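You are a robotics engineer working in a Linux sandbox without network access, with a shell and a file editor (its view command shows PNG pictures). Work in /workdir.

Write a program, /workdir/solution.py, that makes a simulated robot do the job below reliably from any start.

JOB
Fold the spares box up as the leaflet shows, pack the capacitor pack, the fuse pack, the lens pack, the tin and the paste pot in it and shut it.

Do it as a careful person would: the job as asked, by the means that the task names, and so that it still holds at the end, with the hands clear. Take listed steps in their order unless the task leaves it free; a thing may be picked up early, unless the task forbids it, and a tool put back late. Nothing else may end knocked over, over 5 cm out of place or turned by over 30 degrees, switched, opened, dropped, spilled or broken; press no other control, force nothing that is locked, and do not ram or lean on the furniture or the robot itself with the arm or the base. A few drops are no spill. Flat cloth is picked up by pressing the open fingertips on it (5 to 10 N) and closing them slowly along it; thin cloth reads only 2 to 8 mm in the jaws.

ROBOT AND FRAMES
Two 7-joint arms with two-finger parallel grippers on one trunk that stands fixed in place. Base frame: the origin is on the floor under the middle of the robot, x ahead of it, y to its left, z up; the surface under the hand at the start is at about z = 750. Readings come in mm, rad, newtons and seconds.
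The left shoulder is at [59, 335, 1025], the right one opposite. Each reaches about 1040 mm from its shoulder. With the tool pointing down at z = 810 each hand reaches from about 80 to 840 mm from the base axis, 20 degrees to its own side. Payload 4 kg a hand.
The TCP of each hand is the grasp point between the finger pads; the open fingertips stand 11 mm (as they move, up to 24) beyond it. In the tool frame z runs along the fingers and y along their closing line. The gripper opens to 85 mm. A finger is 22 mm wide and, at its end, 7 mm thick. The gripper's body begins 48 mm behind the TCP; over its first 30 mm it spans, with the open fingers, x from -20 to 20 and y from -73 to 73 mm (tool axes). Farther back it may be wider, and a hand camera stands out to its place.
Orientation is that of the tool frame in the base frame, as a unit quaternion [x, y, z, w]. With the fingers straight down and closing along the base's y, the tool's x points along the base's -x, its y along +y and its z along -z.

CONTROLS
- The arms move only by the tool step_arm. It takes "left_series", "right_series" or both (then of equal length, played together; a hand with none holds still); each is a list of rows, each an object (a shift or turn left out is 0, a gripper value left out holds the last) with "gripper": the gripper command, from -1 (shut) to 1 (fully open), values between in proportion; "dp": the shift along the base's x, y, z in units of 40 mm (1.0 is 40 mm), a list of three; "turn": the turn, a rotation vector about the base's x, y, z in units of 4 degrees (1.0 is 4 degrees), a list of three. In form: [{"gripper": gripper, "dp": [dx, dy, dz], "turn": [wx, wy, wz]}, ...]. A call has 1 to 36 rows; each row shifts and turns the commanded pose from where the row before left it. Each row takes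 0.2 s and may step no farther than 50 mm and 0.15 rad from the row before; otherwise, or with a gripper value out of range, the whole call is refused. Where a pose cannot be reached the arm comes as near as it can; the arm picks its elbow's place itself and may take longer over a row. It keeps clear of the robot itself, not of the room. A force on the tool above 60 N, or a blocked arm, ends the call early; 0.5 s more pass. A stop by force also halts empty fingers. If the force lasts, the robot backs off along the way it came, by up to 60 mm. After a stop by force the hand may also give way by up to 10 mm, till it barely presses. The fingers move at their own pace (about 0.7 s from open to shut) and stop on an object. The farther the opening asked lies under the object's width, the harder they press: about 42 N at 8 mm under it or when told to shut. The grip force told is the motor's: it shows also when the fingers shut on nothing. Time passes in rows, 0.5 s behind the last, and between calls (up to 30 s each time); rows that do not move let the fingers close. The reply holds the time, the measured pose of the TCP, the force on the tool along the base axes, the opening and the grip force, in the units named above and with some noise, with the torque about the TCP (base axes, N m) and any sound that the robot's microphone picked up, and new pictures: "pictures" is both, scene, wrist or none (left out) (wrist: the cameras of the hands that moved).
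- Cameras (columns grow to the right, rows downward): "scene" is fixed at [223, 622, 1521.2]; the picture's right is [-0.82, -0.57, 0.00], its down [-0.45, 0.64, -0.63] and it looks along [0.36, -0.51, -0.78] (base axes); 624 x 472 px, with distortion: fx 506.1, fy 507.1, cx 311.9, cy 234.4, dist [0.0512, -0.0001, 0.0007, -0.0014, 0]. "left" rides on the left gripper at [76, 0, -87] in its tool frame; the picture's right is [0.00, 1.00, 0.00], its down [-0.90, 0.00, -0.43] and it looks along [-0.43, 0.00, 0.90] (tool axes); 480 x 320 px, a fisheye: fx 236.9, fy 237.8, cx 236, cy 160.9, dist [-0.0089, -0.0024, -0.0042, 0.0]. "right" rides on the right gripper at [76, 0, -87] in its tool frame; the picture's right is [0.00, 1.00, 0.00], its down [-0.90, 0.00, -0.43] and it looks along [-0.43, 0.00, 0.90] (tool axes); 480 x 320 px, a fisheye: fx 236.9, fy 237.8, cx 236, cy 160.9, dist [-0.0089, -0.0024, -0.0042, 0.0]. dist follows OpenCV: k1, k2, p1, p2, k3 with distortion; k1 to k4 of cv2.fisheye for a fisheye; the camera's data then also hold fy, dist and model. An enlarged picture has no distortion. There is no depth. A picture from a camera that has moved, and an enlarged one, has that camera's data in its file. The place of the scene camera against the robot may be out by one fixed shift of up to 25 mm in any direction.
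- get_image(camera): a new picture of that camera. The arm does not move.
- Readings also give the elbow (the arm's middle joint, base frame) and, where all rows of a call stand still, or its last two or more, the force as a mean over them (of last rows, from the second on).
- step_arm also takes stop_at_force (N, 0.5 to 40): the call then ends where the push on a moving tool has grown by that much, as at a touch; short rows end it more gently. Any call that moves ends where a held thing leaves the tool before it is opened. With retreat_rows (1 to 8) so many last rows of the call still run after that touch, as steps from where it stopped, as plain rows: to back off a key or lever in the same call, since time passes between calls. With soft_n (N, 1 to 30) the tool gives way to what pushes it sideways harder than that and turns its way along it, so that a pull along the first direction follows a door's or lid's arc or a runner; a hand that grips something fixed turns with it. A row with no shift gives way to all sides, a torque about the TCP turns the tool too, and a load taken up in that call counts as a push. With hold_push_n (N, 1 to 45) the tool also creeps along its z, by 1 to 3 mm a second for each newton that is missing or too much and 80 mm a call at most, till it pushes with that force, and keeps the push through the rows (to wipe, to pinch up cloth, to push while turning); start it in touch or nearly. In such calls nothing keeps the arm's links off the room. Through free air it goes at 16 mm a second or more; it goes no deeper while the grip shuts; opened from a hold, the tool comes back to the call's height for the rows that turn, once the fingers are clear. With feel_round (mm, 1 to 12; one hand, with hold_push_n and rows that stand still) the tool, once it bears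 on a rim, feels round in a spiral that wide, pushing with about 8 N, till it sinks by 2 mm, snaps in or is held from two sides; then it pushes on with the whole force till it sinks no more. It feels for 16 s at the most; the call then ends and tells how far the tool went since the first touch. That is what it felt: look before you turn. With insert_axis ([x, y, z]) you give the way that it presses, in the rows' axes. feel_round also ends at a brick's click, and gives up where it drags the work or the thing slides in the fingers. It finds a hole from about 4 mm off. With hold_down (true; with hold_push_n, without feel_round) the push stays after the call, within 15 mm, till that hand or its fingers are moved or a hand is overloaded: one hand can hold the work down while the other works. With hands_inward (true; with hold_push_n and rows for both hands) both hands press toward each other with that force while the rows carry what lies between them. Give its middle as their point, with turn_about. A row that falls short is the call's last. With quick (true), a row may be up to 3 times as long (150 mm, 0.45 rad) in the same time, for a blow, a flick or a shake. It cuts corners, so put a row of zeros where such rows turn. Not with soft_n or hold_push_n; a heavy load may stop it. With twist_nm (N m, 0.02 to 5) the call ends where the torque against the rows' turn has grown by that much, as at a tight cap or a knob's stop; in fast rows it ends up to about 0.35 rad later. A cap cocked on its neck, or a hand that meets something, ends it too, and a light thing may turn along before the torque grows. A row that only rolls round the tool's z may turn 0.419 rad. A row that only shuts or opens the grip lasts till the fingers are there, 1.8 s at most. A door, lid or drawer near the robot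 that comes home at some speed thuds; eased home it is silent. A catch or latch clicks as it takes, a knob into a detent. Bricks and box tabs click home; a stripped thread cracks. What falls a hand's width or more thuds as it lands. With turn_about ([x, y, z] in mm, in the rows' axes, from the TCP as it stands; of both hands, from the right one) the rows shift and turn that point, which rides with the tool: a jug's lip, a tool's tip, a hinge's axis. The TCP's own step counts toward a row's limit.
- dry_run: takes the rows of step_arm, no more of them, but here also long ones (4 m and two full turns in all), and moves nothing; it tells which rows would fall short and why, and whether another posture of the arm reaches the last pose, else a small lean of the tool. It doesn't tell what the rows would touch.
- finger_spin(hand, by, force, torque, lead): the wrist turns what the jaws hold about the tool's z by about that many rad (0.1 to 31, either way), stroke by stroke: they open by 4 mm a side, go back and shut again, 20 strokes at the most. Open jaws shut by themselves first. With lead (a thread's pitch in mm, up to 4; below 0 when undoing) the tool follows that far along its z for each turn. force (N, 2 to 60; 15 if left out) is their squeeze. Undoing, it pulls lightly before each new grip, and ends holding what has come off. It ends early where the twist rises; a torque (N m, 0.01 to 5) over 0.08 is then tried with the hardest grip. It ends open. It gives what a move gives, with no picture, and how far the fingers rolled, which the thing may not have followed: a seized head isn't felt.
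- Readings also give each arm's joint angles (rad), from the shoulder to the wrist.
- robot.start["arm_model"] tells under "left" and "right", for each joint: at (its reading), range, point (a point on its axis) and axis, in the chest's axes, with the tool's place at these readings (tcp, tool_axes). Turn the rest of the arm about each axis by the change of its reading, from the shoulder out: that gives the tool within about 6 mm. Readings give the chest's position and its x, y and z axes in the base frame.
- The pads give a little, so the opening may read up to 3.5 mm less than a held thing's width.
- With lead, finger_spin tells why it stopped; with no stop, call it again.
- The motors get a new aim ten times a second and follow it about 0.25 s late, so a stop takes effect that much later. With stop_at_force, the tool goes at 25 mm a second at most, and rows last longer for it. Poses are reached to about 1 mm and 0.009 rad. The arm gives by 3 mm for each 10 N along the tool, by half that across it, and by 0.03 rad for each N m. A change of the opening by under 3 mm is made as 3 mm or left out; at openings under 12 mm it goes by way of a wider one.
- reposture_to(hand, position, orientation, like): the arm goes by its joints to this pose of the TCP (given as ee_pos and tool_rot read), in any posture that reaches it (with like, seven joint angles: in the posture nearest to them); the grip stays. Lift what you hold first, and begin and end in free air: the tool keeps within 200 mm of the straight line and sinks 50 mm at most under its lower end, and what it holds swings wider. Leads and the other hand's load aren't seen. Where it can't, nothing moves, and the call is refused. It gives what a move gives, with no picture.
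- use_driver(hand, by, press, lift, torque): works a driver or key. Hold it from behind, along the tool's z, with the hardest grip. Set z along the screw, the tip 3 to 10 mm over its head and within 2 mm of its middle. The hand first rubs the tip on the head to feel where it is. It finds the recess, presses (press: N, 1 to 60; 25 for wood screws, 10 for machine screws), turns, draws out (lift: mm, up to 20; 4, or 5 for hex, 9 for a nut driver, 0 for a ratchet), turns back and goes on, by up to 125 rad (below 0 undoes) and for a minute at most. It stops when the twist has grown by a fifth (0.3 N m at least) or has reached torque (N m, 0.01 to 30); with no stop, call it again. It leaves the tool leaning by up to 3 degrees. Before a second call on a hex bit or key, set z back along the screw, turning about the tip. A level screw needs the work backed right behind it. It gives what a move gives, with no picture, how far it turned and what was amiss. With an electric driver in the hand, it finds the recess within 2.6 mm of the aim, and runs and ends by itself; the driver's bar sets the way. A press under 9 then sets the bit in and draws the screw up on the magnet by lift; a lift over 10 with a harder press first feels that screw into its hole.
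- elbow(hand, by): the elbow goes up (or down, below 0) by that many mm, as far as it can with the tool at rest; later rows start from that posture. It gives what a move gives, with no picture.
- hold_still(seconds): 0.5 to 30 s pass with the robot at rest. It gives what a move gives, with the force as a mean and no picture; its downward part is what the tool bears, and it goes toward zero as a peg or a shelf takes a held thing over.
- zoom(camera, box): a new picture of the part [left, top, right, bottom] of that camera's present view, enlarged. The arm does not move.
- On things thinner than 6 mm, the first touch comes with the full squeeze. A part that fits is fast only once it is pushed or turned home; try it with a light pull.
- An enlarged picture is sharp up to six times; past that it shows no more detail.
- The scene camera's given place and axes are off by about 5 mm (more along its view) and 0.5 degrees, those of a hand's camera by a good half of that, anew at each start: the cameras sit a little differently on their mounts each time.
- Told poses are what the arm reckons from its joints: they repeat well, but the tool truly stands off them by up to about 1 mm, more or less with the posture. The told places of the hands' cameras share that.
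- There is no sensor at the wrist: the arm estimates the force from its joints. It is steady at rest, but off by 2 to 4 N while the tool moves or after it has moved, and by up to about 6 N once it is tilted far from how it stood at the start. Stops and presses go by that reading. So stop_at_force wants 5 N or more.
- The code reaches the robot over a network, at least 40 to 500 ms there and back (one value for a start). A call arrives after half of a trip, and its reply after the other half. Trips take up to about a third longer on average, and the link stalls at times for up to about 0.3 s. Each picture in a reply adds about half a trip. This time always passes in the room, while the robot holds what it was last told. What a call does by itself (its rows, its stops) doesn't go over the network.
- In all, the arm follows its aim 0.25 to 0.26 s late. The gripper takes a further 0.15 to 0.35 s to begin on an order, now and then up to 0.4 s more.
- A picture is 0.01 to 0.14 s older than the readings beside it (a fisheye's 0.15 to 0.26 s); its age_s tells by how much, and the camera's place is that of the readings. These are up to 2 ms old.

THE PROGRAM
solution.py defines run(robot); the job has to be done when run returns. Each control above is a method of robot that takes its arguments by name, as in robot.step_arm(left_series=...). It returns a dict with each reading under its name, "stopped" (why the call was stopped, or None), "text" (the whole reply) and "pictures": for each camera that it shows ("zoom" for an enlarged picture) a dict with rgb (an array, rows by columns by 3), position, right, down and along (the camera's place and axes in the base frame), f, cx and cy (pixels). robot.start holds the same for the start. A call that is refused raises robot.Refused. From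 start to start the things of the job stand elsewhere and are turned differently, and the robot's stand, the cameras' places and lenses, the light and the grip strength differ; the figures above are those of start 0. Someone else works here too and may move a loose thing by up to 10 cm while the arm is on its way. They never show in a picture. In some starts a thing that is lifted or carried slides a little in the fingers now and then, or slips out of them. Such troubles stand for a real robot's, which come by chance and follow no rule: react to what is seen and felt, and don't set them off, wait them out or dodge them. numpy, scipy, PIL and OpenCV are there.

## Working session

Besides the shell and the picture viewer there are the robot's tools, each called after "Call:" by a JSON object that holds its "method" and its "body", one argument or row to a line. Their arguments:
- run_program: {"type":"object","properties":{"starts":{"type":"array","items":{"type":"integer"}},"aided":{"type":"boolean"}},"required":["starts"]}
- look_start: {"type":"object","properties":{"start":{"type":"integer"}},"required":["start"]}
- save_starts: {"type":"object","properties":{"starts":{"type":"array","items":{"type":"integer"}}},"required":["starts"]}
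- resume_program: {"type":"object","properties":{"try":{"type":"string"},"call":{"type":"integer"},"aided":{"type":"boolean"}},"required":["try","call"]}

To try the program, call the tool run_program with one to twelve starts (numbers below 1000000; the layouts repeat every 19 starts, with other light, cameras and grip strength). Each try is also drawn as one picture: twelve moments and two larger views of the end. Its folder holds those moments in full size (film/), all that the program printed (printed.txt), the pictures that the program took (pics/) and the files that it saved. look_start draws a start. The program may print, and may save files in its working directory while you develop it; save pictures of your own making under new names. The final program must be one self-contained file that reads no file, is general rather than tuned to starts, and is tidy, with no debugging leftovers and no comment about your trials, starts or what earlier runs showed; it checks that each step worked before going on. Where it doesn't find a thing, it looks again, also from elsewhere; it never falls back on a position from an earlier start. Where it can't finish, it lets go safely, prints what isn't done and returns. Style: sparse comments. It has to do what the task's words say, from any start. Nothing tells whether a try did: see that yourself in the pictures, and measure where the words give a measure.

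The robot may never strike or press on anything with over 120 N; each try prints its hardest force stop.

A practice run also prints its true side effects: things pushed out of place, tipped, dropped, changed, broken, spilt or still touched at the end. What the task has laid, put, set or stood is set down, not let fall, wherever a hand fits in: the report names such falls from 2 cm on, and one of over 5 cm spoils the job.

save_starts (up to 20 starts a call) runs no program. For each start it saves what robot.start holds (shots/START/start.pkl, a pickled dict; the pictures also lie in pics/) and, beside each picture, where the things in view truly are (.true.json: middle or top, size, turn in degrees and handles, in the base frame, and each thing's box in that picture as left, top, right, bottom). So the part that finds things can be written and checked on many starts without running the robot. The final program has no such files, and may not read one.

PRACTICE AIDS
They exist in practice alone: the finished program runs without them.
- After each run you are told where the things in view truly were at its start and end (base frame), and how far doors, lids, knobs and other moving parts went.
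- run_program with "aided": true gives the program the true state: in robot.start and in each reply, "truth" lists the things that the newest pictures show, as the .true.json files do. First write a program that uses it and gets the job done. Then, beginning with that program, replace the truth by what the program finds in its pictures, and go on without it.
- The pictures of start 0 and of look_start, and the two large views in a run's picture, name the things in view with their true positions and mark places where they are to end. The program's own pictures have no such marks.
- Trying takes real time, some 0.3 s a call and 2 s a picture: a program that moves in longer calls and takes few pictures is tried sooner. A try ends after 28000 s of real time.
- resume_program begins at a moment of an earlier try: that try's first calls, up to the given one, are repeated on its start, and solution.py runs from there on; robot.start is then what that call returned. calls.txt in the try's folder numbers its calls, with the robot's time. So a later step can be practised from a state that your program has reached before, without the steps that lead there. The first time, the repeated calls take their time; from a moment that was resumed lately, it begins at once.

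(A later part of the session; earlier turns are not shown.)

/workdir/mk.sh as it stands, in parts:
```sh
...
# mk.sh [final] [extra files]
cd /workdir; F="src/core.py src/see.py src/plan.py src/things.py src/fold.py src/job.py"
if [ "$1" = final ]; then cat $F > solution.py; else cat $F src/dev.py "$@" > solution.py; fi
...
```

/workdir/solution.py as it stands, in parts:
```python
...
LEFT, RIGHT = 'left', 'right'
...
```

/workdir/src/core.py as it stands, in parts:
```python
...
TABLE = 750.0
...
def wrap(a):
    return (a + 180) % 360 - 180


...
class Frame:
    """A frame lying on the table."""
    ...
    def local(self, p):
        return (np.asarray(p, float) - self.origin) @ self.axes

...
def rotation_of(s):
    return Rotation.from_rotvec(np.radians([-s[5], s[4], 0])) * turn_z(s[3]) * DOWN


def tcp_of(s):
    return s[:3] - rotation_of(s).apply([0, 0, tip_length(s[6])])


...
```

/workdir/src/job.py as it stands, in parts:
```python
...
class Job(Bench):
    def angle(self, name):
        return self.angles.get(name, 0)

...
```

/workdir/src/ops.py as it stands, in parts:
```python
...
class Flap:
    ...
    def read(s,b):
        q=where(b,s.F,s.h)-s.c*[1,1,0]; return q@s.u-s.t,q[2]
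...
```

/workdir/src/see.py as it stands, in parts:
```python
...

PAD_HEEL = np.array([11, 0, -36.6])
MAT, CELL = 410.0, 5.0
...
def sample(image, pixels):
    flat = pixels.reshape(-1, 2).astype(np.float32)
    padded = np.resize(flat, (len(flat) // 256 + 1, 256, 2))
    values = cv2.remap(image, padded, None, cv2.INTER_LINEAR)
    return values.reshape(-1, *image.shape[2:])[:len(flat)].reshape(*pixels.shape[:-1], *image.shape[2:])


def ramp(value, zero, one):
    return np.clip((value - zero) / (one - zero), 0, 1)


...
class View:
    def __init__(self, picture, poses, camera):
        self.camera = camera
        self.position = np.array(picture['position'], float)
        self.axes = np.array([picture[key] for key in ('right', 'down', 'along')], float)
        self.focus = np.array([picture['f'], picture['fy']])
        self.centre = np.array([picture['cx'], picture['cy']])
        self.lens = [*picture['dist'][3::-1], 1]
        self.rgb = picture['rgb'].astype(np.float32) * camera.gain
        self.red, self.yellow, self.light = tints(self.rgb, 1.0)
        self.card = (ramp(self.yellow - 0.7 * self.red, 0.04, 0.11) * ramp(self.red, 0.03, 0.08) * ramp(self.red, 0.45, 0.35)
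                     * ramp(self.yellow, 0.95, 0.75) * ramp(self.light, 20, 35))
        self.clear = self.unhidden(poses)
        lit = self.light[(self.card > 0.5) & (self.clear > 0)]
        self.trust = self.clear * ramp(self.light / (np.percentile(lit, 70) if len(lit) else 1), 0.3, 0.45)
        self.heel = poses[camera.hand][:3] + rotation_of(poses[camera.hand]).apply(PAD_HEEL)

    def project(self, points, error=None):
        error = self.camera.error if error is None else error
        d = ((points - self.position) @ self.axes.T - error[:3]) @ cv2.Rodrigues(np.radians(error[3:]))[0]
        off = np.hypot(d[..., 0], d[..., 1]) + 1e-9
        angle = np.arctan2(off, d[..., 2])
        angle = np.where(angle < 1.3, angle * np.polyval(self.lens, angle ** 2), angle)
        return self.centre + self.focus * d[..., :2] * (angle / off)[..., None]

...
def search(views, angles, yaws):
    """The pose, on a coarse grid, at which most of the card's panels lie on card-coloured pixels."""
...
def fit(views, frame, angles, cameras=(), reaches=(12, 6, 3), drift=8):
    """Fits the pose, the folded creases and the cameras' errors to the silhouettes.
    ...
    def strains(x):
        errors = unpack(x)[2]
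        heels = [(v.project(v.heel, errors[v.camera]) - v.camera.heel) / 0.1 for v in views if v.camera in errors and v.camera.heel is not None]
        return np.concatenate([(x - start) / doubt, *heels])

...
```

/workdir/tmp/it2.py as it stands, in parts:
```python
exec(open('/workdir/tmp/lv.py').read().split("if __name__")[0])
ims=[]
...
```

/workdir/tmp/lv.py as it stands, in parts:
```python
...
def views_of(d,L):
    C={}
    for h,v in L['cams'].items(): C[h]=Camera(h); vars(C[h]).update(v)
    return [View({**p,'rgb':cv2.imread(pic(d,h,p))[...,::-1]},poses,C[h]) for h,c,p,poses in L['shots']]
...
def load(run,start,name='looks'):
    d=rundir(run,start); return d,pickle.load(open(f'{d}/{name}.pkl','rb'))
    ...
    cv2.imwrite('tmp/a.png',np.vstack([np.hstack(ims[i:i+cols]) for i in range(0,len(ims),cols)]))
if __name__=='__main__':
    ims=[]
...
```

View /workdir/tmp/a.png

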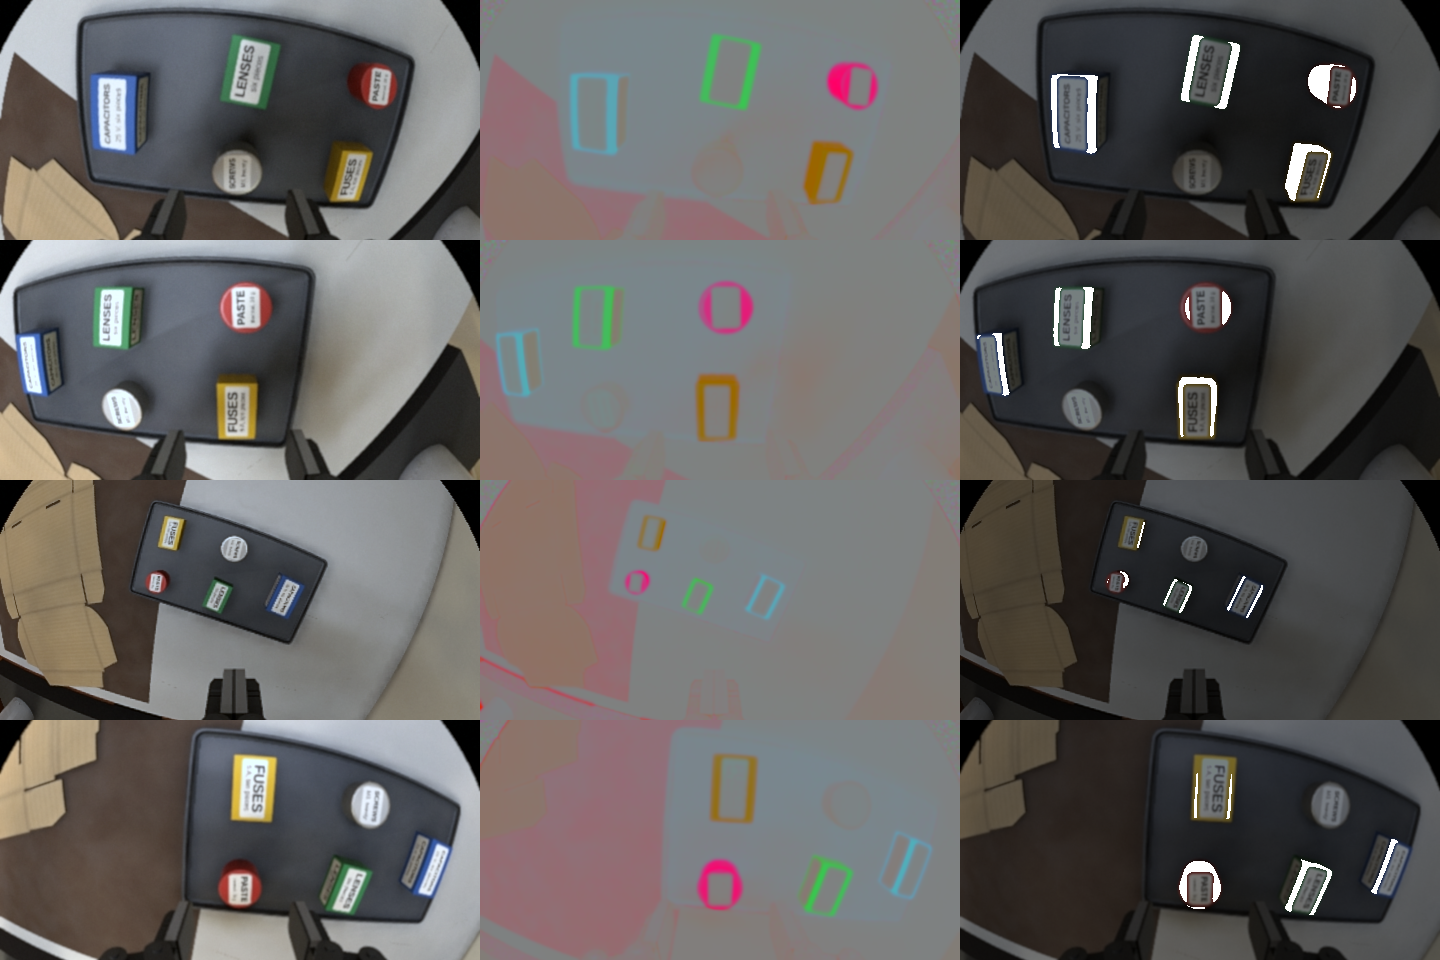

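```bash
cd /workdir && cat > src/things.py <<'E'


# ---------------------------------------------------------------- the things to pack

# name: width, length and height; its place in the box; the hue and least strength of its colour, in the plane of tints
THINGS = {
    'capacitor pack': ((34, 52, 26), (-32, 31), (-127, 0.24)),
    'fuse pack': ((26, 42, 20), (-53, -27), (78, 0.45)),
    'lens pack': ((28, 40, 22), (0, -27), (150, 0.15)),
    'tin': ((34, 34, 20), (34, 31), None),
    'paste pot': ((30, 30, 24), (53, -27), (5, 0.3)),
}
UNDER_THINGS = 3.5
STEP = 1.5
PATCH = STEP * (np.arange(-25, 26)[:, None] + 1j * np.arange(-25, 26))


def is_round(name):
    return THINGS[name][0][0] == THINGS[name][0][1]


def outside(name, offsets):
    """How far points lie outside a thing; they are complex numbers in its own frame, whose x runs along it."""
    width, length, _ = THINGS[name][0]
    if is_round(name):
        return np.abs(offsets) - width / 2
    return np.maximum(np.abs(offsets.real) - length / 2, np.abs(offsets.imag) - width / 2)


def mean_over(image, weights):
    return fftconvolve(image, weights / np.abs(weights).sum(), 'same').real


def frame_scores(name, tint):
    """By bearing, how well each place shows the coloured frame that the label leaves of the thing's top."""
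    (width, length, _), _, (hue, strength) = THINGS[name]
    colour = ramp(np.abs(wrap(np.angle(tint, deg=True) - hue)), 38, 22) * ramp(np.abs(tint), strength, strength + 0.25)
    scores = {}
    for yaw in (0,) if is_round(name) else range(0, 180, 6):
        own = PATCH * np.exp(-1j * np.radians(yaw))
        beyond = outside(name, own)
        label = np.abs(own) - 7 if is_round(name) else np.maximum(np.abs(own.real) - 0.42 * length, np.abs(own.imag) - 0.28 * width)
        parts = ((1, ramp(beyond, 0.5, -1) * ramp(label, 0.5, 2.5)), (-0.6, ramp(label, 0, -1)), (-0.6, ramp(beyond, 1, 2.5) * ramp(beyond, 7, 5)))
        scores[yaw] = fftconvolve(colour, sum(weight * part / part.sum() for weight, part in parts), 'same')
    return scores


def ring_scores(name, tint, light):
    """How well the edges round each place form a ring of the thing's size about something colourless."""
    level = np.log(light + 10)
    slope = np.gradient(level, axis=0) + 1j * np.gradient(level, axis=1)
    ring = np.exp(-(outside(name, PATCH) / 1.5) ** 2 - 2j * np.angle(PATCH))
    colourless = mean_over(np.abs(tint), np.abs(outside(name, PATCH) + 5) < 2) < 0.3
    return {0: colourless * (1.5 * mean_over(slope ** 2 / (np.abs(slope) ** 2 + 0.025 ** 2), ring) - 0.45)}


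def spot(view, name):
    """How well the thing is seen, from 0 to 1, and its frame."""
    span = np.arange(-300, 300, STEP)
    grid = np.stack(np.meshgrid(view.position[0] + span, view.position[1] + span, TABLE + UNDER_THINGS + THINGS[name][0][2], indexing='ij'), axis=-1)[:, :, 0]
    pixels = view.project(grid)
    tint = sample(view.red, pixels) + 1j * sample(view.yellow, pixels)
    scores = frame_scores(name, tint) if THINGS[name][2] else ring_scores(name, tint, sample(view.light, pixels))
    seen = mean_over(sample(view.clear, pixels), outside(name, PATCH) < 2) > 0.85
    yaw = max(scores, key=lambda yaw: (scores[yaw] * seen).max())
    best = np.unravel_index((scores[yaw] * seen).argmax(), seen.shape)
    return scores[yaw][best] * seen[best], Frame(*grid[best][:2], yaw)
E
sed -i '/^from scipy.optimize import least_squares/d' src/core.py
cat > tmp/it.py <<'E'
exec(open('/workdir/tmp/lv.py').read().split("if __name__")[0])
def report(tag,v,T):
    out=[]
    for n in THINGS:
        q,f=spot(v,n); t=T[n]; e=f.origin[:2]-t['centre'][:2]
        vis=sample(v.clear,v.project(np.array([[*t['centre'][:2],775.]])))[0]>.9 and np.abs(v.position[:2]-t['centre'][:2]).max()<280
        out.append('%s %.2f '%(n[:3],q)+(('MISS' if vis else '-') if np.abs(e).max()>12 else '%.0f,%.0f'%tuple(e)+('' if is_round(n) else '/%.0f'%(wrap(2*(f.yaw-t['yaw']))/2))))
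    print(*tag,' | '.join(out))
if __name__=='__main__':
  for st in (2,9,11,12):
    d,D=load(41,st,'items'); T={}
    for L in D: T.update(L['truth'])
    for i,L in enumerate(D): report((st,i),views_of(d,L)[0],T)
    for i,v in list(enumerate(views_of(d,load(41,st)[1][0])))[1::2]: report((st,'s',i),v,T)
E
time python3 tmp/it.py
```

```text
2 0 cap 0.61 3,-0/2 | fus 0.00 - | len 0.67 2,1/-2 | tin 0.33 - | pas 0.14 -
2 1 cap 0.88 0,-0/2 | fus 0.68 3,-0/1 | len 0.93 2,1/-2 | tin 0.94 1,1 | pas 0.46 3,1
2 2 cap 0.66 1,-4/2 | fus 0.78 4,-4/1 | len 0.84 1,-1/-2 | tin 0.30 - | pas 0.62 5,-4
2 3 cap 0.77 -1,-2/2 | fus 0.84 4,-2/1 | len 0.92 1,-1/-2 | tin 0.96 2,1 | pas 0.54 2,1
2 s 1 cap 0.15 - | fus 0.00 - | len 0.00 - | tin 0.29 - | pas 0.00 -
2 s 3 cap 0.48 1,5/2 | fus 0.00 - | len 0.38 1,4/4 | tin 1.01 3,3 | pas 0.00 -
2 s 5 cap 0.62 0,5/-4 | fus 0.33 3,6/1 | len 0.55 0,4/-2 | tin 1.01 3,1 | pas 0.07 -
9 0 cap 0.66 0,1/-1 | fus 0.00 - | len 0.00 - | tin 0.25 - | pas 0.00 -
9 1 cap 0.91 -1,0/-1 | fus 0.69 1,1/-2 | len 0.96 -1,1/1 | tin 0.90 -0,2 | pas 0.51 -1,2
9 2 cap 0.72 -0,-2/-1 | fus 0.80 1,1/-2 | len 0.83 -0,1/1 | tin 0.22 - | pas 0.62 3,-3
9 3 cap 0.80 -2,0/-1 | fus 0.85 0,1/-2 | len 0.93 -1,1/1 | tin 0.95 -0,0 | pas 0.60 -1,2
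9 s 1 cap 0.70 -1,3/-1 | fus 0.27 -1,4/4 | len 0.00 - | tin 1.02 -0,3 | pas 0.01 -
9 s 3 cap 0.57 -3,5/-1 | fus 0.00 - | len 0.24 - | tin 0.24 - | pas 0.01 -
9 s 5 cap 0.72 -3,6/-1 | fus 0.37 -2,6/4 | len 0.62 -3,2/1 | tin 1.02 -1,4 | pas 0.32 -3,8
11 0 cap 0.66 6,-2/2 | fus 0.40 4,-3/1 | len 0.71 5,-2/-2 | tin 1.02 2,0 | pas 0.37 7,-4
11 1 cap 0.29 - | fus 0.61 4,-1/1 | len 0.77 1,-3/-2 | tin 1.01 3,-1 | pas 0.00 -
11 2 cap 0.54 4,-2/2 | fus 0.77 2,-1/1 | len 0.77 2,-3/-2 | tin 1.01 4,-1 | pas 0.58 7,1
11 3 cap 0.47 5,-3/2 | fus 0.83 4,-1/1 | len 0.00 - | tin 1.01 3,-2 | pas 0.48 6,-0
11 s 1 cap 0.43 2,-4/2 | fus 0.25 -0,-1/1 | len 0.72 -0,-3/-2 | tin 1.02 1,-1 | pas 0.34 0,-0
11 s 3 cap 0.41 5,-4/2 | fus 0.36 3,-0/1 | len 0.68 3,-2/-2 | tin 1.02 2,-0 | pas 0.50 7,2
11 s 5 cap 0.00 - | fus 0.27 1,-4/1 | len 0.73 1,-3/-2 | tin 1.02 1,-2 | pas 0.40 3,-3
12 0 cap 0.80 1,0/2 | fus 0.49 -0,-2/1 | len 0.87 1,-1/-2 | tin 1.00 0,0 | pas 0.46 3,-4
12 1 cap 0.28 - | fus 0.68 3,-1/1 | len 0.81 3,-2/-2 | tin 0.93 2,-0 | pas 0.01 -
12 2 cap 0.70 1,0/2 | fus 0.90 1,-0/1 | len 0.85 1,-1/-2 | tin 0.94 2,1 | pas 0.59 6,-0
12 3 cap 0.53 4,-1/2 | fus 0.90 4,-1/1 | len 0.14 - | tin 0.99 1,-0 | pas 0.50 6,-1
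12 s 1 cap 0.64 -2,0/2 | fus 0.52 -4,1/1 | len 0.78 -2,-1/-2 | tin 1.02 -0,1 | pas 0.43 -5,1
12 s 3 cap 0.61 1,1/2 | fus 0.42 -0,2/1 | len 0.77 1,-0/-2 | tin 1.02 0,1 | pas 0.40 2,2
12 s 5 cap 0.00 - | fus 0.25 -2,-2/1 | len 0.83 -0,-1/-2 | tin 1.02 0,-1 | pas 0.31 -1,-2
real	0m27.354s
user	0m25.904s
sys	0m1.907s
```

```bash
cd /workdir && python3 - <<'E'
def sub(f,a,b,n=1):
    s=open(f).read(); assert s.count(a)>=1,(f,a); open(f,'w').write(s.replace(a,b,n))
T='src/things.py'
sub(T,"for yaw in (0,) if is_round(name) else range(0, 180, 6):","for yaw in range(0, 180, 12 if is_round(name) else 6):")
sub(T,"label = np.abs(own) - 7 if is_round(name) else np.maximum(np.abs(own.real) - 0.42 * length, np.abs(own.imag) - 0.28 * width)","label = np.maximum(np.abs(own.real) - 0.4 * length, np.abs(own.imag) - 0.27 * width)")
sub(T,"(-0.6, ramp(label, 0, -1)), (-0.6,","(-0.8, ramp(label, 0, -1)), (-0.4,")
E
cat > tmp/it3.py <<'E'
exec(open('/workdir/tmp/it.py').read().split("if __name__=='__main__':\n  for")[0])
for st in (2,9,11,12):
    d,D=load(41,st,'items'); T={}
    for L in D: T.update(L['truth'])
    K=load(41,st)[1]; L0=K[0]; V=views_of(d,L0); C={v.camera.hand:v.camera for v in V}
    for c in C.values(): c.error=np.zeros(6)
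    f,a,q=fit(V,search(V,{},range(-180,180,4)),{},cameras=list(C.values())); TF=Frame(*L0['true'][0])
    print(st,'q%.2f'%q,TF.local(f.origin)[:2],'%.1f'%wrap(f.yaw-TF.yaw),[c.error for c in C.values()])
    for i,L in enumerate(D):
        v=views_of(d,L)[0]; v.camera.error=C[RIGHT].error; report((st,i),v,T)
    e0,e1=[],[]
    for L in K[1:12]:
        if L['true'][0] is None or len(L['shots'])>2: continue
        V=views_of(d,L); TF=Frame(*L['true'][0])
        for v in V: v.camera.error=C[v.camera.hand].error
        f=fit(V,Frame(*L['post'][0]),L['post'][1])[0]; e0.append(np.hypot(*TF.local(Frame(*L['post'][0]).origin)[:2])); e1.append(np.hypot(*TF.local(f.origin)[:2]))
    print('  old',np.array(e0),'\n  new',np.array(e1))
E
python3 tmp/it3.py
```

```text
2 q0.97 [-0.1  0.6] 0.1 [array([-0.9, -0.5, -2.7, -0.3,  0.3,  0. ]), array([ 0.7, -1.7,  0.4, -0.3, -0.1,  0.1])]
2 0 cap 0.58 3,-0/2 | fus 0.00 - | len 0.65 2,-1/-2 | tin 0.34 - | pas 0.34 -
2 1 cap 0.81 2,-2/2 | fus 0.68 3,-3/1 | len 0.90 2,-1/-2 | tin 0.96 1,-1 | pas 0.83 1,-0
2 2 cap 0.64 3,-2/-4 | fus 0.76 3,-2/1 | len 0.80 3,-3/-2 | tin 0.32 - | pas 0.85 2,-1
2 3 cap 0.70 2,-2/2 | fus 0.82 4,-3/1 | len 0.88 2,-1/-2 | tin 1.00 2,1 | pas 0.86 2,-0
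  old [0.6 0.9 0.6 0.7 0.9 1.6 0.9 2.  1.  5.5] 
  new [0.2 1.  0.5 0.9 0.3 1.2 0.8 3.1 2.2 1.7]
9 q0.83 [-3.1 -1.5] -1.0 [array([-0.4,  0.9, -0.7, -0.2, -0.3,  1.4]), array([  1.3, -21.4, -32.3,  -3.6,  -0.8,   1. ])]
9 0 cap 0.42 -4,1/-1 | fus 0.00 - | len 0.00 - | tin 0.24 - | pas 0.00 -
9 1 cap 0.50 MISS | fus 0.45 MISS | len 0.62 MISS | tin 0.48 -0,-4 | pas 0.69 MISS
9 2 cap 0.39 MISS | fus 0.41 MISS | len 0.51 MISS | tin 0.34 - | pas 0.68 1,0
9 3 cap 0.48 MISS | fus 0.52 8,-11/-2 | len 0.60 MISS | tin 0.53 MISS | pas 0.77 MISS
  old [1.2 1.8 2.7 0.8 1.7 0.7 2.7 2.  1.2] 
  new [1.6 0.5 1.7 1.  2.8 0.8 4.5 1.5 0.7]
11 q0.79 [0.7 0.5] 1.0 [array([-0.6, -1.9, -2.3, -0.3,  0.4, -0.8]), array([ -3.5, -13.6, -45.4,  -3. ,  -0.4,  -0.2])]
11 0 cap 0.48 10,-0/2 | fus 0.37 MISS | len 0.54 4,9/-2 | tin 0.97 5,9 | pas 0.43 MISS
11 1 cap 0.27 - | fus 0.37 MISS | len 0.39 -3,-1/4 | tin 0.63 7,2 | pas 0.00 -
11 2 cap 0.44 MISS | fus 0.45 MISS | len 0.47 MISS | tin 0.80 MISS | pas 0.68 1,1
11 3 cap 0.41 MISS | fus 0.49 MISS | len 0.00 - | tin 0.76 MISS | pas 0.52 MISS
  old [1.2 1.4 2.6 1.1 1.6 1.5 1.3 4.5 3.9 4. ] 
  new [ 2.8  2.1  1.4  1.   4.2  3.9  1.8 17.4 18.5 10.4]
12 q0.94 [-1.1  0.8] 0.1 [array([ 0.1,  2.2,  3.6, -0.1,  0. , -0.3]), array([ 0.4, -3.4,  0.2, -0.2,  0.3, -0.3])]
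12 0 cap 0.73 1,0/2 | fus 0.45 1,-2/1 | len 0.85 3,-1/-2 | tin 0.99 0,0 | pas 0.78 0,-0
12 1 cap 0.28 - | fus 0.72 3,0/1 | len 0.81 3,-2/-2 | tin 0.95 2,-0 | pas 0.22 -
12 2 cap 0.66 3,0/2 | fus 0.85 1,-0/1 | len 0.82 3,-2/-2 | tin 0.97 2,-1 | pas 0.86 2,-0
12 3 cap 0.54 4,-1/2 | fus 0.88 4,-1/1 | len 0.16 - | tin 0.99 3,-2 | pas 0.84 -0,-1
  old [1.3 0.6 0.8 3.8 1.6 1.  1.5 1.3 2. ] 
  new [1.4 0.6 0.7 3.3 1.6 1.1 1.5 1.2 2. ]
```

```bash
cd /workdir && python3 - <<'E'
def sub(f,a,b,n=1):
    s=open(f).read(); assert s.count(a)>=1,(f,a); open(f,'w').write(s.replace(a,b,n))
sub('src/see.py','''        heels = [(v.project(v.heel, errors[v.camera]) - v.camera.heel) / 0.1 for v in views if v.camera in errors and v.camera.heel is not None]
''','''        heels = [(np.mean([v.project(v.heel, errors[c]) for v in views if v.camera is c], axis=0) - c.heel) / 0.2
                 for c in cameras if c.heel is not None]
''')
E
sed -i 's/for i,L in enumerate(D):$/for i,L in list(enumerate(D))[1:3]:/' tmp/it3.py
sed -i 's/^    for c in C.values(): c.error=np.zeros(6)/    for c in C.values(): c.error=np.zeros(6)\n    print([v.project(v.heel)-v.camera.heel for v in V])/' tmp/it3.py
python3 tmp/it3.py
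```

```text
[array([-1.3,  1.4]), array([ 4. , -3.5]), array([-0.4,  1.9]), array([ 0.1, -1. ]), array([-0.8,  1.9]), array([-0.6, -5. ])]
2 q0.97 [-0.1  0.6] 0.1 [array([-0.9, -0.5, -2.7, -0.3,  0.3,  0. ]), array([ 0.8, -0.3,  3.4,  0. , -0.2,  0.2])]
2 1 cap 0.84 0,-2/2 | fus 0.70 3,-2/1 | len 0.90 0,1/-2 | tin 0.93 1,1 | pas 0.85 3,1
2 2 cap 0.66 -0,-4/2 | fus 0.76 3,-2/1 | len 0.82 -0,-1/-2 | tin 0.30 - | pas 0.82 2,-1
  old [0.6 0.9 0.6 0.7 0.9 1.6 0.9 2.  1.  5.5] 
  new [0.5 1.  0.5 0.9 1.1 1.8 0.8 1.9 0.8 1.3]
[array([-3.8,  2.7]), array([-4. , -7.7]), array([-3.1,  3.4]), array([ 0.7, -6.6]), array([-4.2,  3.8]), array([-3.8, -3.3])]
9 q0.99 [-1.6 -0.7] -0.4 [array([-1.1,  1.1, -0.5, -0.1, -0. ,  0.9]), array([-0.2, -1.3,  3.7,  0.1, -0.3,  0.4])]
9 1 cap 0.88 -1,0/-1 | fus 0.74 1,1/-2 | len 0.89 -2,3/1 | tin 0.91 -0,2 | pas 0.85 -1,2
9 2 cap 0.71 -0,-3/-1 | fus 0.81 1,-1/-2 | len 0.84 -2,1/1 | tin 0.21 - | pas 0.83 -0,0
  old [1.2 1.8 2.7 0.8 1.7 0.7 2.7 2.  1.2] 
  new [1.5 2.2 2.7 0.9 1.2 0.7 2.4 2.1 1.3]
[array([ 1. , -1.5]), array([-4.3,  9.3]), array([ 1.2, -1.5]), array([-10.2,  11.2]), array([ 1.6, -1.8]), array([-6.6, 14.3])]
11 q0.98 [ 0.1 -1.6] -0.1 [array([ 0.6, -1.8, -2.4, -0.2,  0. ,  0.2]), array([ -3.9,   0.7, -12.8,  -0.6,   0.3,  -0.3])]
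11 1 cap 0.28 - | fus 0.63 4,-1/1 | len 0.78 3,-3/-2 | tin 1.00 1,-1 | pas 0.00 -
11 2 cap 0.53 4,-2/2 | fus 0.70 2,-1/1 | len 0.77 2,-3/-2 | tin 1.00 2,-1 | pas 0.88 1,-1
  old [1.2 1.4 2.6 1.1 1.6 1.5 1.3 4.5 3.9 4. ] 
  new [1.2 1.4 2.5 1.2 1.5 1.5 1.  4.4 3.7 4. ]
[array([0.5, 3.8]), array([ 2.4, -8.3]), array([0.2, 2.6]), array([ 1., -6.]), array([1.3, 3.1]), array([ 3.8, -6.8])]
12 q0.94 [-1.1  0.8] 0.2 [array([-0. ,  2.3,  3.8, -0.1,  0.1, -0.4]), array([ 0.3, -2.8,  1.6, -0.1,  0.3, -0.3])]
12 1 cap 0.27 - | fus 0.72 3,-1/1 | len 0.82 3,-2/-2 | tin 0.92 2,-0 | pas 0.24 -
12 2 cap 0.68 3,0/2 | fus 0.85 1,-0/1 | len 0.85 1,-1/-2 | tin 0.95 2,1 | pas 0.85 0,-0
  old [1.3 0.6 0.8 3.8 1.6 1.  1.5 1.3 2. ] 
  new [1.2 0.7 1.  3.7 1.6 0.9 1.5 1.3 2.1]
```

```bash
cd /workdir && cat > tmp/t1.py <<'E'
exec(open('/workdir/tmp/lv.py').read().split("if __name__")[0])
np.set_printoptions(precision=2)
for st in (2,11):
  d,K=load(41,st)
  for L in K[:4]:
    for h,c,p,poses in L['shots']:
        s=poses[h]; Rr=rotation_of(s); print(st,h[0],c,Rr.inv().apply(np.array(p['position'])-tcp_of(s)),Rr.inv().apply(p['along']),Rr.inv().apply(p['right']),'w%.1f'%s[6])
E
python3 tmp/t1.py | head -24; head -12 runs/041_start11/calls.txt;  head -13 runs/041_start11/log.txt | cut -c1-200
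```

```text
2 l 4 [ 76.19   0.2  -86.04] [-0.43  0.    0.9 ] [0. 1. 0.] w0.0
2 r 5 [ 76.17  -1.16 -86.89] [-0.43  0.    0.9 ] [0. 1. 0.] w0.0
2 l 8 [ 76.29  -0.21 -85.87] [-0.43  0.    0.9 ] [ 0.  1. -0.] w0.0
2 r 9 [ 77.44   0.4  -87.05] [-0.43  0.    0.9 ] [ 0.  1. -0.] w0.0
2 l 12 [ 76.39   0.02 -86.  ] [-0.43  0.    0.9 ] [0. 1. 0.] w0.0
2 r 13 [ 75.45   0.86 -87.01] [-0.43  0.    0.9 ] [-0.  1. -0.] w0.0
2 r 30 [ 76.22  -1.29 -86.99] [-0.43  0.    0.9 ] [ 0.  1. -0.] w0.0
2 l 31 [ 76.31  -0.05 -85.78] [-0.43  0.    0.9 ] [ 0.  1. -0.] w0.0
2 l 46 [ 76.28   0.27 -85.82] [-0.43  0.    0.9 ] [ 0.  1. -0.] w0.0
2 l 52 [ 76.18  -0.15 -86.22] [-0.43  0.    0.9 ] [ 0.  1. -0.] w28.9
11 l 4 [ 76.34   0.4  -85.9 ] [-0.43 -0.    0.9 ] [-0.  1.  0.] w0.0
11 r 5 [ 74.6   -1.13 -85.04] [-0.43  0.    0.9 ] [ 0.  1. -0.] w0.0
11 l 8 [ 76.11   0.07 -86.05] [-0.43 -0.    0.9 ] [-0.  1.  0.] w0.0
11 r 9 [ 74.87   1.09 -84.72] [-0.43  0.    0.9 ] [ 0.  1. -0.] w0.0
11 l 12 [ 76.25  -0.22 -85.8 ] [-0.43  0.    0.9 ] [ 0.  1. -0.] w0.0
11 r 13 [ 76.76   0.   -84.7 ] [-0.43 -0.    0.9 ] [0. 1. 0.] w0.0
11 r 30 [ 76.26  -0.03 -85.05] [-0.43 -0.    0.9 ] [0. 1. 0.] w0.0
11 l 31 [ 76.59  -0.01 -85.48] [-0.43 -0.    0.9 ] [0. 1. 0.] w0.0
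11 l 47 [ 76.45  -0.04 -85.78] [-0.43 -0.    0.9 ] [0. 1. 0.] w0.0
11 l 52 [ 76.33   0.19 -86.1 ] [-0.43 -0.    0.9 ] [0. 1. 0.] w30.3
1 2.1 s step_arm
2 5.0 s step_arm
3 6.0 s hold_still
4 6.1 s get_image
5 6.2 s get_image
6 10.8 s step_arm
7 11.9 s hold_still
8 11.9 s get_image
9 12.0 s get_image
10 16.7 s step_arm
11 17.7 s hold_still
12 17.8 s get_image
## new c0 t0 at [0. 0.] 0
c1 t2.1 [421.4 183.1 325.8] w0.0 F[-0.5 -0.2 -1.5] j[ -1  13 -30  84   6  85 152] | [ 493.4 -227.1  231.3] w0.0 F[-1.   1.7  1.4] j[-24  33 -61  87  29  77 140]
c2 t5.0 [500.  260.2 279.7] w0.0 F[-3.1  1.8  0.1] j[ -3  20 -18  81   6  79 115] | [500.3 -40.1 279.2] w0.0 F[-2.2 -0.7 -0.1] j[ 10  38 -49  62  28  90 102]
c3 t6.0 [499.8 260.1 279.9] w0.0 F[-3.1  1.7  0.1] j[ -3  20 -18  81   6  79 115] | [500.2 -40.2 279.4] w0.0 F[-2.2 -0.8 -0.1] j[ 10  38 -49  62  28  90 102]
c4 t6.0 [499.8 260.1 279.9] w0.0 F[-3.1  1.7  0.1] j[ -3  20 -18  81   6  79 115] | [500.2 -40.2 279.4] w0.0 F[-2.2 -0.8 -0.1] j[ 10  38 -49  62  28  90 102]
c5 t6.0 [499.8 260.1 279.9] w0.0 F[-3.1  1.7  0.1] j[ -3  20 -18  81   6  79 115] | [500.2 -40.2 279.4] w0.0 F[-2.2 -0.8 -0.1] j[ 10  38 -49  62  28  90 102]
c6 t10.8 [499.7 259.9 280. ] w0.0 F[-1.5  0.6 -1.4] j[12 19  4 82 -1 79  2] | [500.  -39.8 279.9] w0.0 F[-2.4  1.3  0.9] j[ 22  32 -22  63  11  86  -7]
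c7 t11.9 [499.8 259.9 280. ] w0.0 F[-1.6  0.6 -1.4] j[12 19  4 82 -1 79  2] | [500.1 -39.9 280. ] w0.0 F[-2.3  1.3  0.9] j[ 22  32 -22  63  11  86  -7]
c8 t11.9 [499.8 259.9 280. ] w0.0 F[-1.6  0.6 -1.4] j[12 19  4 82 -1 79  2] | [500.1 -39.9 280. ] w0.0 F[-2.3  1.3  0.9] j[ 22  32 -22  63  11  86  -7]
c9 t11.9 [499.8 259.9 280. ] w0.0 F[-1.6  0.6 -1.4] j[12 19  4 82 -1 79  2] | [500.1 -39.9 280. ] w0.0 F[-2.3  1.3  0.9] j[ 22  32 -22  63  11  86  -7]
c10 t16.7 [499.9 259.7 280.3] w0.0 F[-1.3  1.1 -0.8] j[  27   20   25   83   -8   80 -111] | [499.9 -40.1 279.8] w0.0 F[-1.3  1.7 -1.1] j[  36   30    5   64   -3   85 -117]
c11 t17.7 [500.  259.8 280.4] w0.0 F[-1.3  1.1 -0.8] j[  27   20   25   83   -8   80 -111] | [500.  -40.1 279.6] w0.0 F[-1.3  1.7 -1.1] j[  36   30    5   64   -3   85 -117]
c12 t17.7 [500.  259.8 280.4] w0.0 F[-1.3  1.1 -0.8] j[  27   20   25   83   -8   80 -111] | [500.  -40.1 279.6] w0.0 F[-1.3  1.7 -1.1] j[  36   30    5   64   -3   85 -117]
```

```bash
cd /workdir && python3 - <<'E'
def sub(f,a,b,n=1):
    s=open(f).read(); assert s.count(a)>=1,(f,a); open(f,'w').write(s.replace(a,b,n))
S='src/see.py'
sub(S,"        self.position = np.array(picture['position'], float)\n","        hand = poses[camera.hand]\n        self.position = tcp_of(hand) + rotation_of(hand).apply(MOUNT)\n")
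sub(S,"self.heel = poses[camera.hand][:3] + rotation_of(poses[camera.hand]).apply(PAD_HEEL)","self.heel = hand[:3] + rotation_of(hand).apply(PAD_HEEL)")
sub(S,"PAD_HEEL = np","MOUNT = np.array([76.3, 0, -86])\nPAD_HEEL = np")
E
sed -i '/print(\[v.project(v.heel)/d' tmp/it3.py; python3 tmp/it3.py
```

```text
2 q0.97 [-0.3 -0.3] -0.1 [array([-0.7, -0.5, -2.7, -0.3,  0.2,  0.2]), array([ 1.1,  0.1,  2.5,  0. , -0.2,  0.4])]
2 1 cap 0.84 -1,-2/2 | fus 0.70 2,-2/1 | len 0.90 -1,1/-2 | tin 0.93 0,1 | pas 0.85 0,1
2 2 cap 0.67 0,-5/2 | fus 0.77 3,-4/1 | len 0.83 0,-3/-2 | tin 0.30 - | pas 0.83 1,-1
  old [0.6 0.9 0.6 0.7 0.9 1.6 0.9 2.  1.  5.5] 
  new [0.7 1.  0.9 1.  0.1 0.9 0.5 1.2 1.1 1.9]
9 q0.99 [-0.9 -1.3] -0.1 [array([-1.3,  1.1, -0.6, -0.1,  0.1,  0.6]), array([-0.2, -1. ,  2.6,  0.1, -0.3,  0.2])]
9 1 cap 0.87 -0,-1/-1 | fus 0.73 1,0/-2 | len 0.89 -0,0/1 | tin 0.90 0,1 | pas 0.87 -0,1
9 2 cap 0.71 -1,-2/-1 | fus 0.81 2,-1/-2 | len 0.84 -1,0/1 | tin 0.23 - | pas 0.84 0,-0
  old [1.2 1.8 2.7 0.8 1.7 0.7 2.7 2.  1.2] 
  new [1.5 1.8 3.  1.2 1.1 1.  1.4 0.9 1.2]
11 q0.97 [ 0.4 -1.4] -0.1 [array([ 0.7, -1.8, -2.3, -0.2, -0. ,  0.2]), array([-3.7,  1.6, -9.7, -0.5,  0.2, -0.2])]
11 1 cap 0.28 - | fus 0.65 3,1/1 | len 0.80 2,-1/-2 | tin 1.00 2,1 | pas 0.00 -
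11 2 cap 0.55 2,-0/2 | fus 0.73 1,0/1 | len 0.80 1,-0/-2 | tin 1.01 1,0 | pas 0.89 0,1
  old [1.2 1.4 2.6 1.1 1.6 1.5 1.3 4.5 3.9 4. ] 
  new [0.9 1.1 2.5 0.9 1.2 1.4 0.3 2.7 2.4 2.5]
12 q0.95 [-1.1  1. ] 0.0 [array([ 0.2,  2.4,  3.7, -0.1,  0. , -0.2]), array([ 0.6, -2.2,  0.8, -0.1,  0.3, -0.2])]
12 1 cap 0.27 - | fus 0.75 2,-1/1 | len 0.82 2,-2/-2 | tin 0.91 1,-0 | pas 0.21 -
12 2 cap 0.68 0,0/2 | fus 0.82 -1,-0/1 | len 0.84 0,-1/-2 | tin 0.95 -1,-1 | pas 0.85 -1,-0
  old [1.3 0.6 0.8 3.8 1.6 1.  1.5 1.3 2. ] 
  new [1.2 0.5 0.9 3.3 2.3 2.  2.5 2.3 2.1]
```

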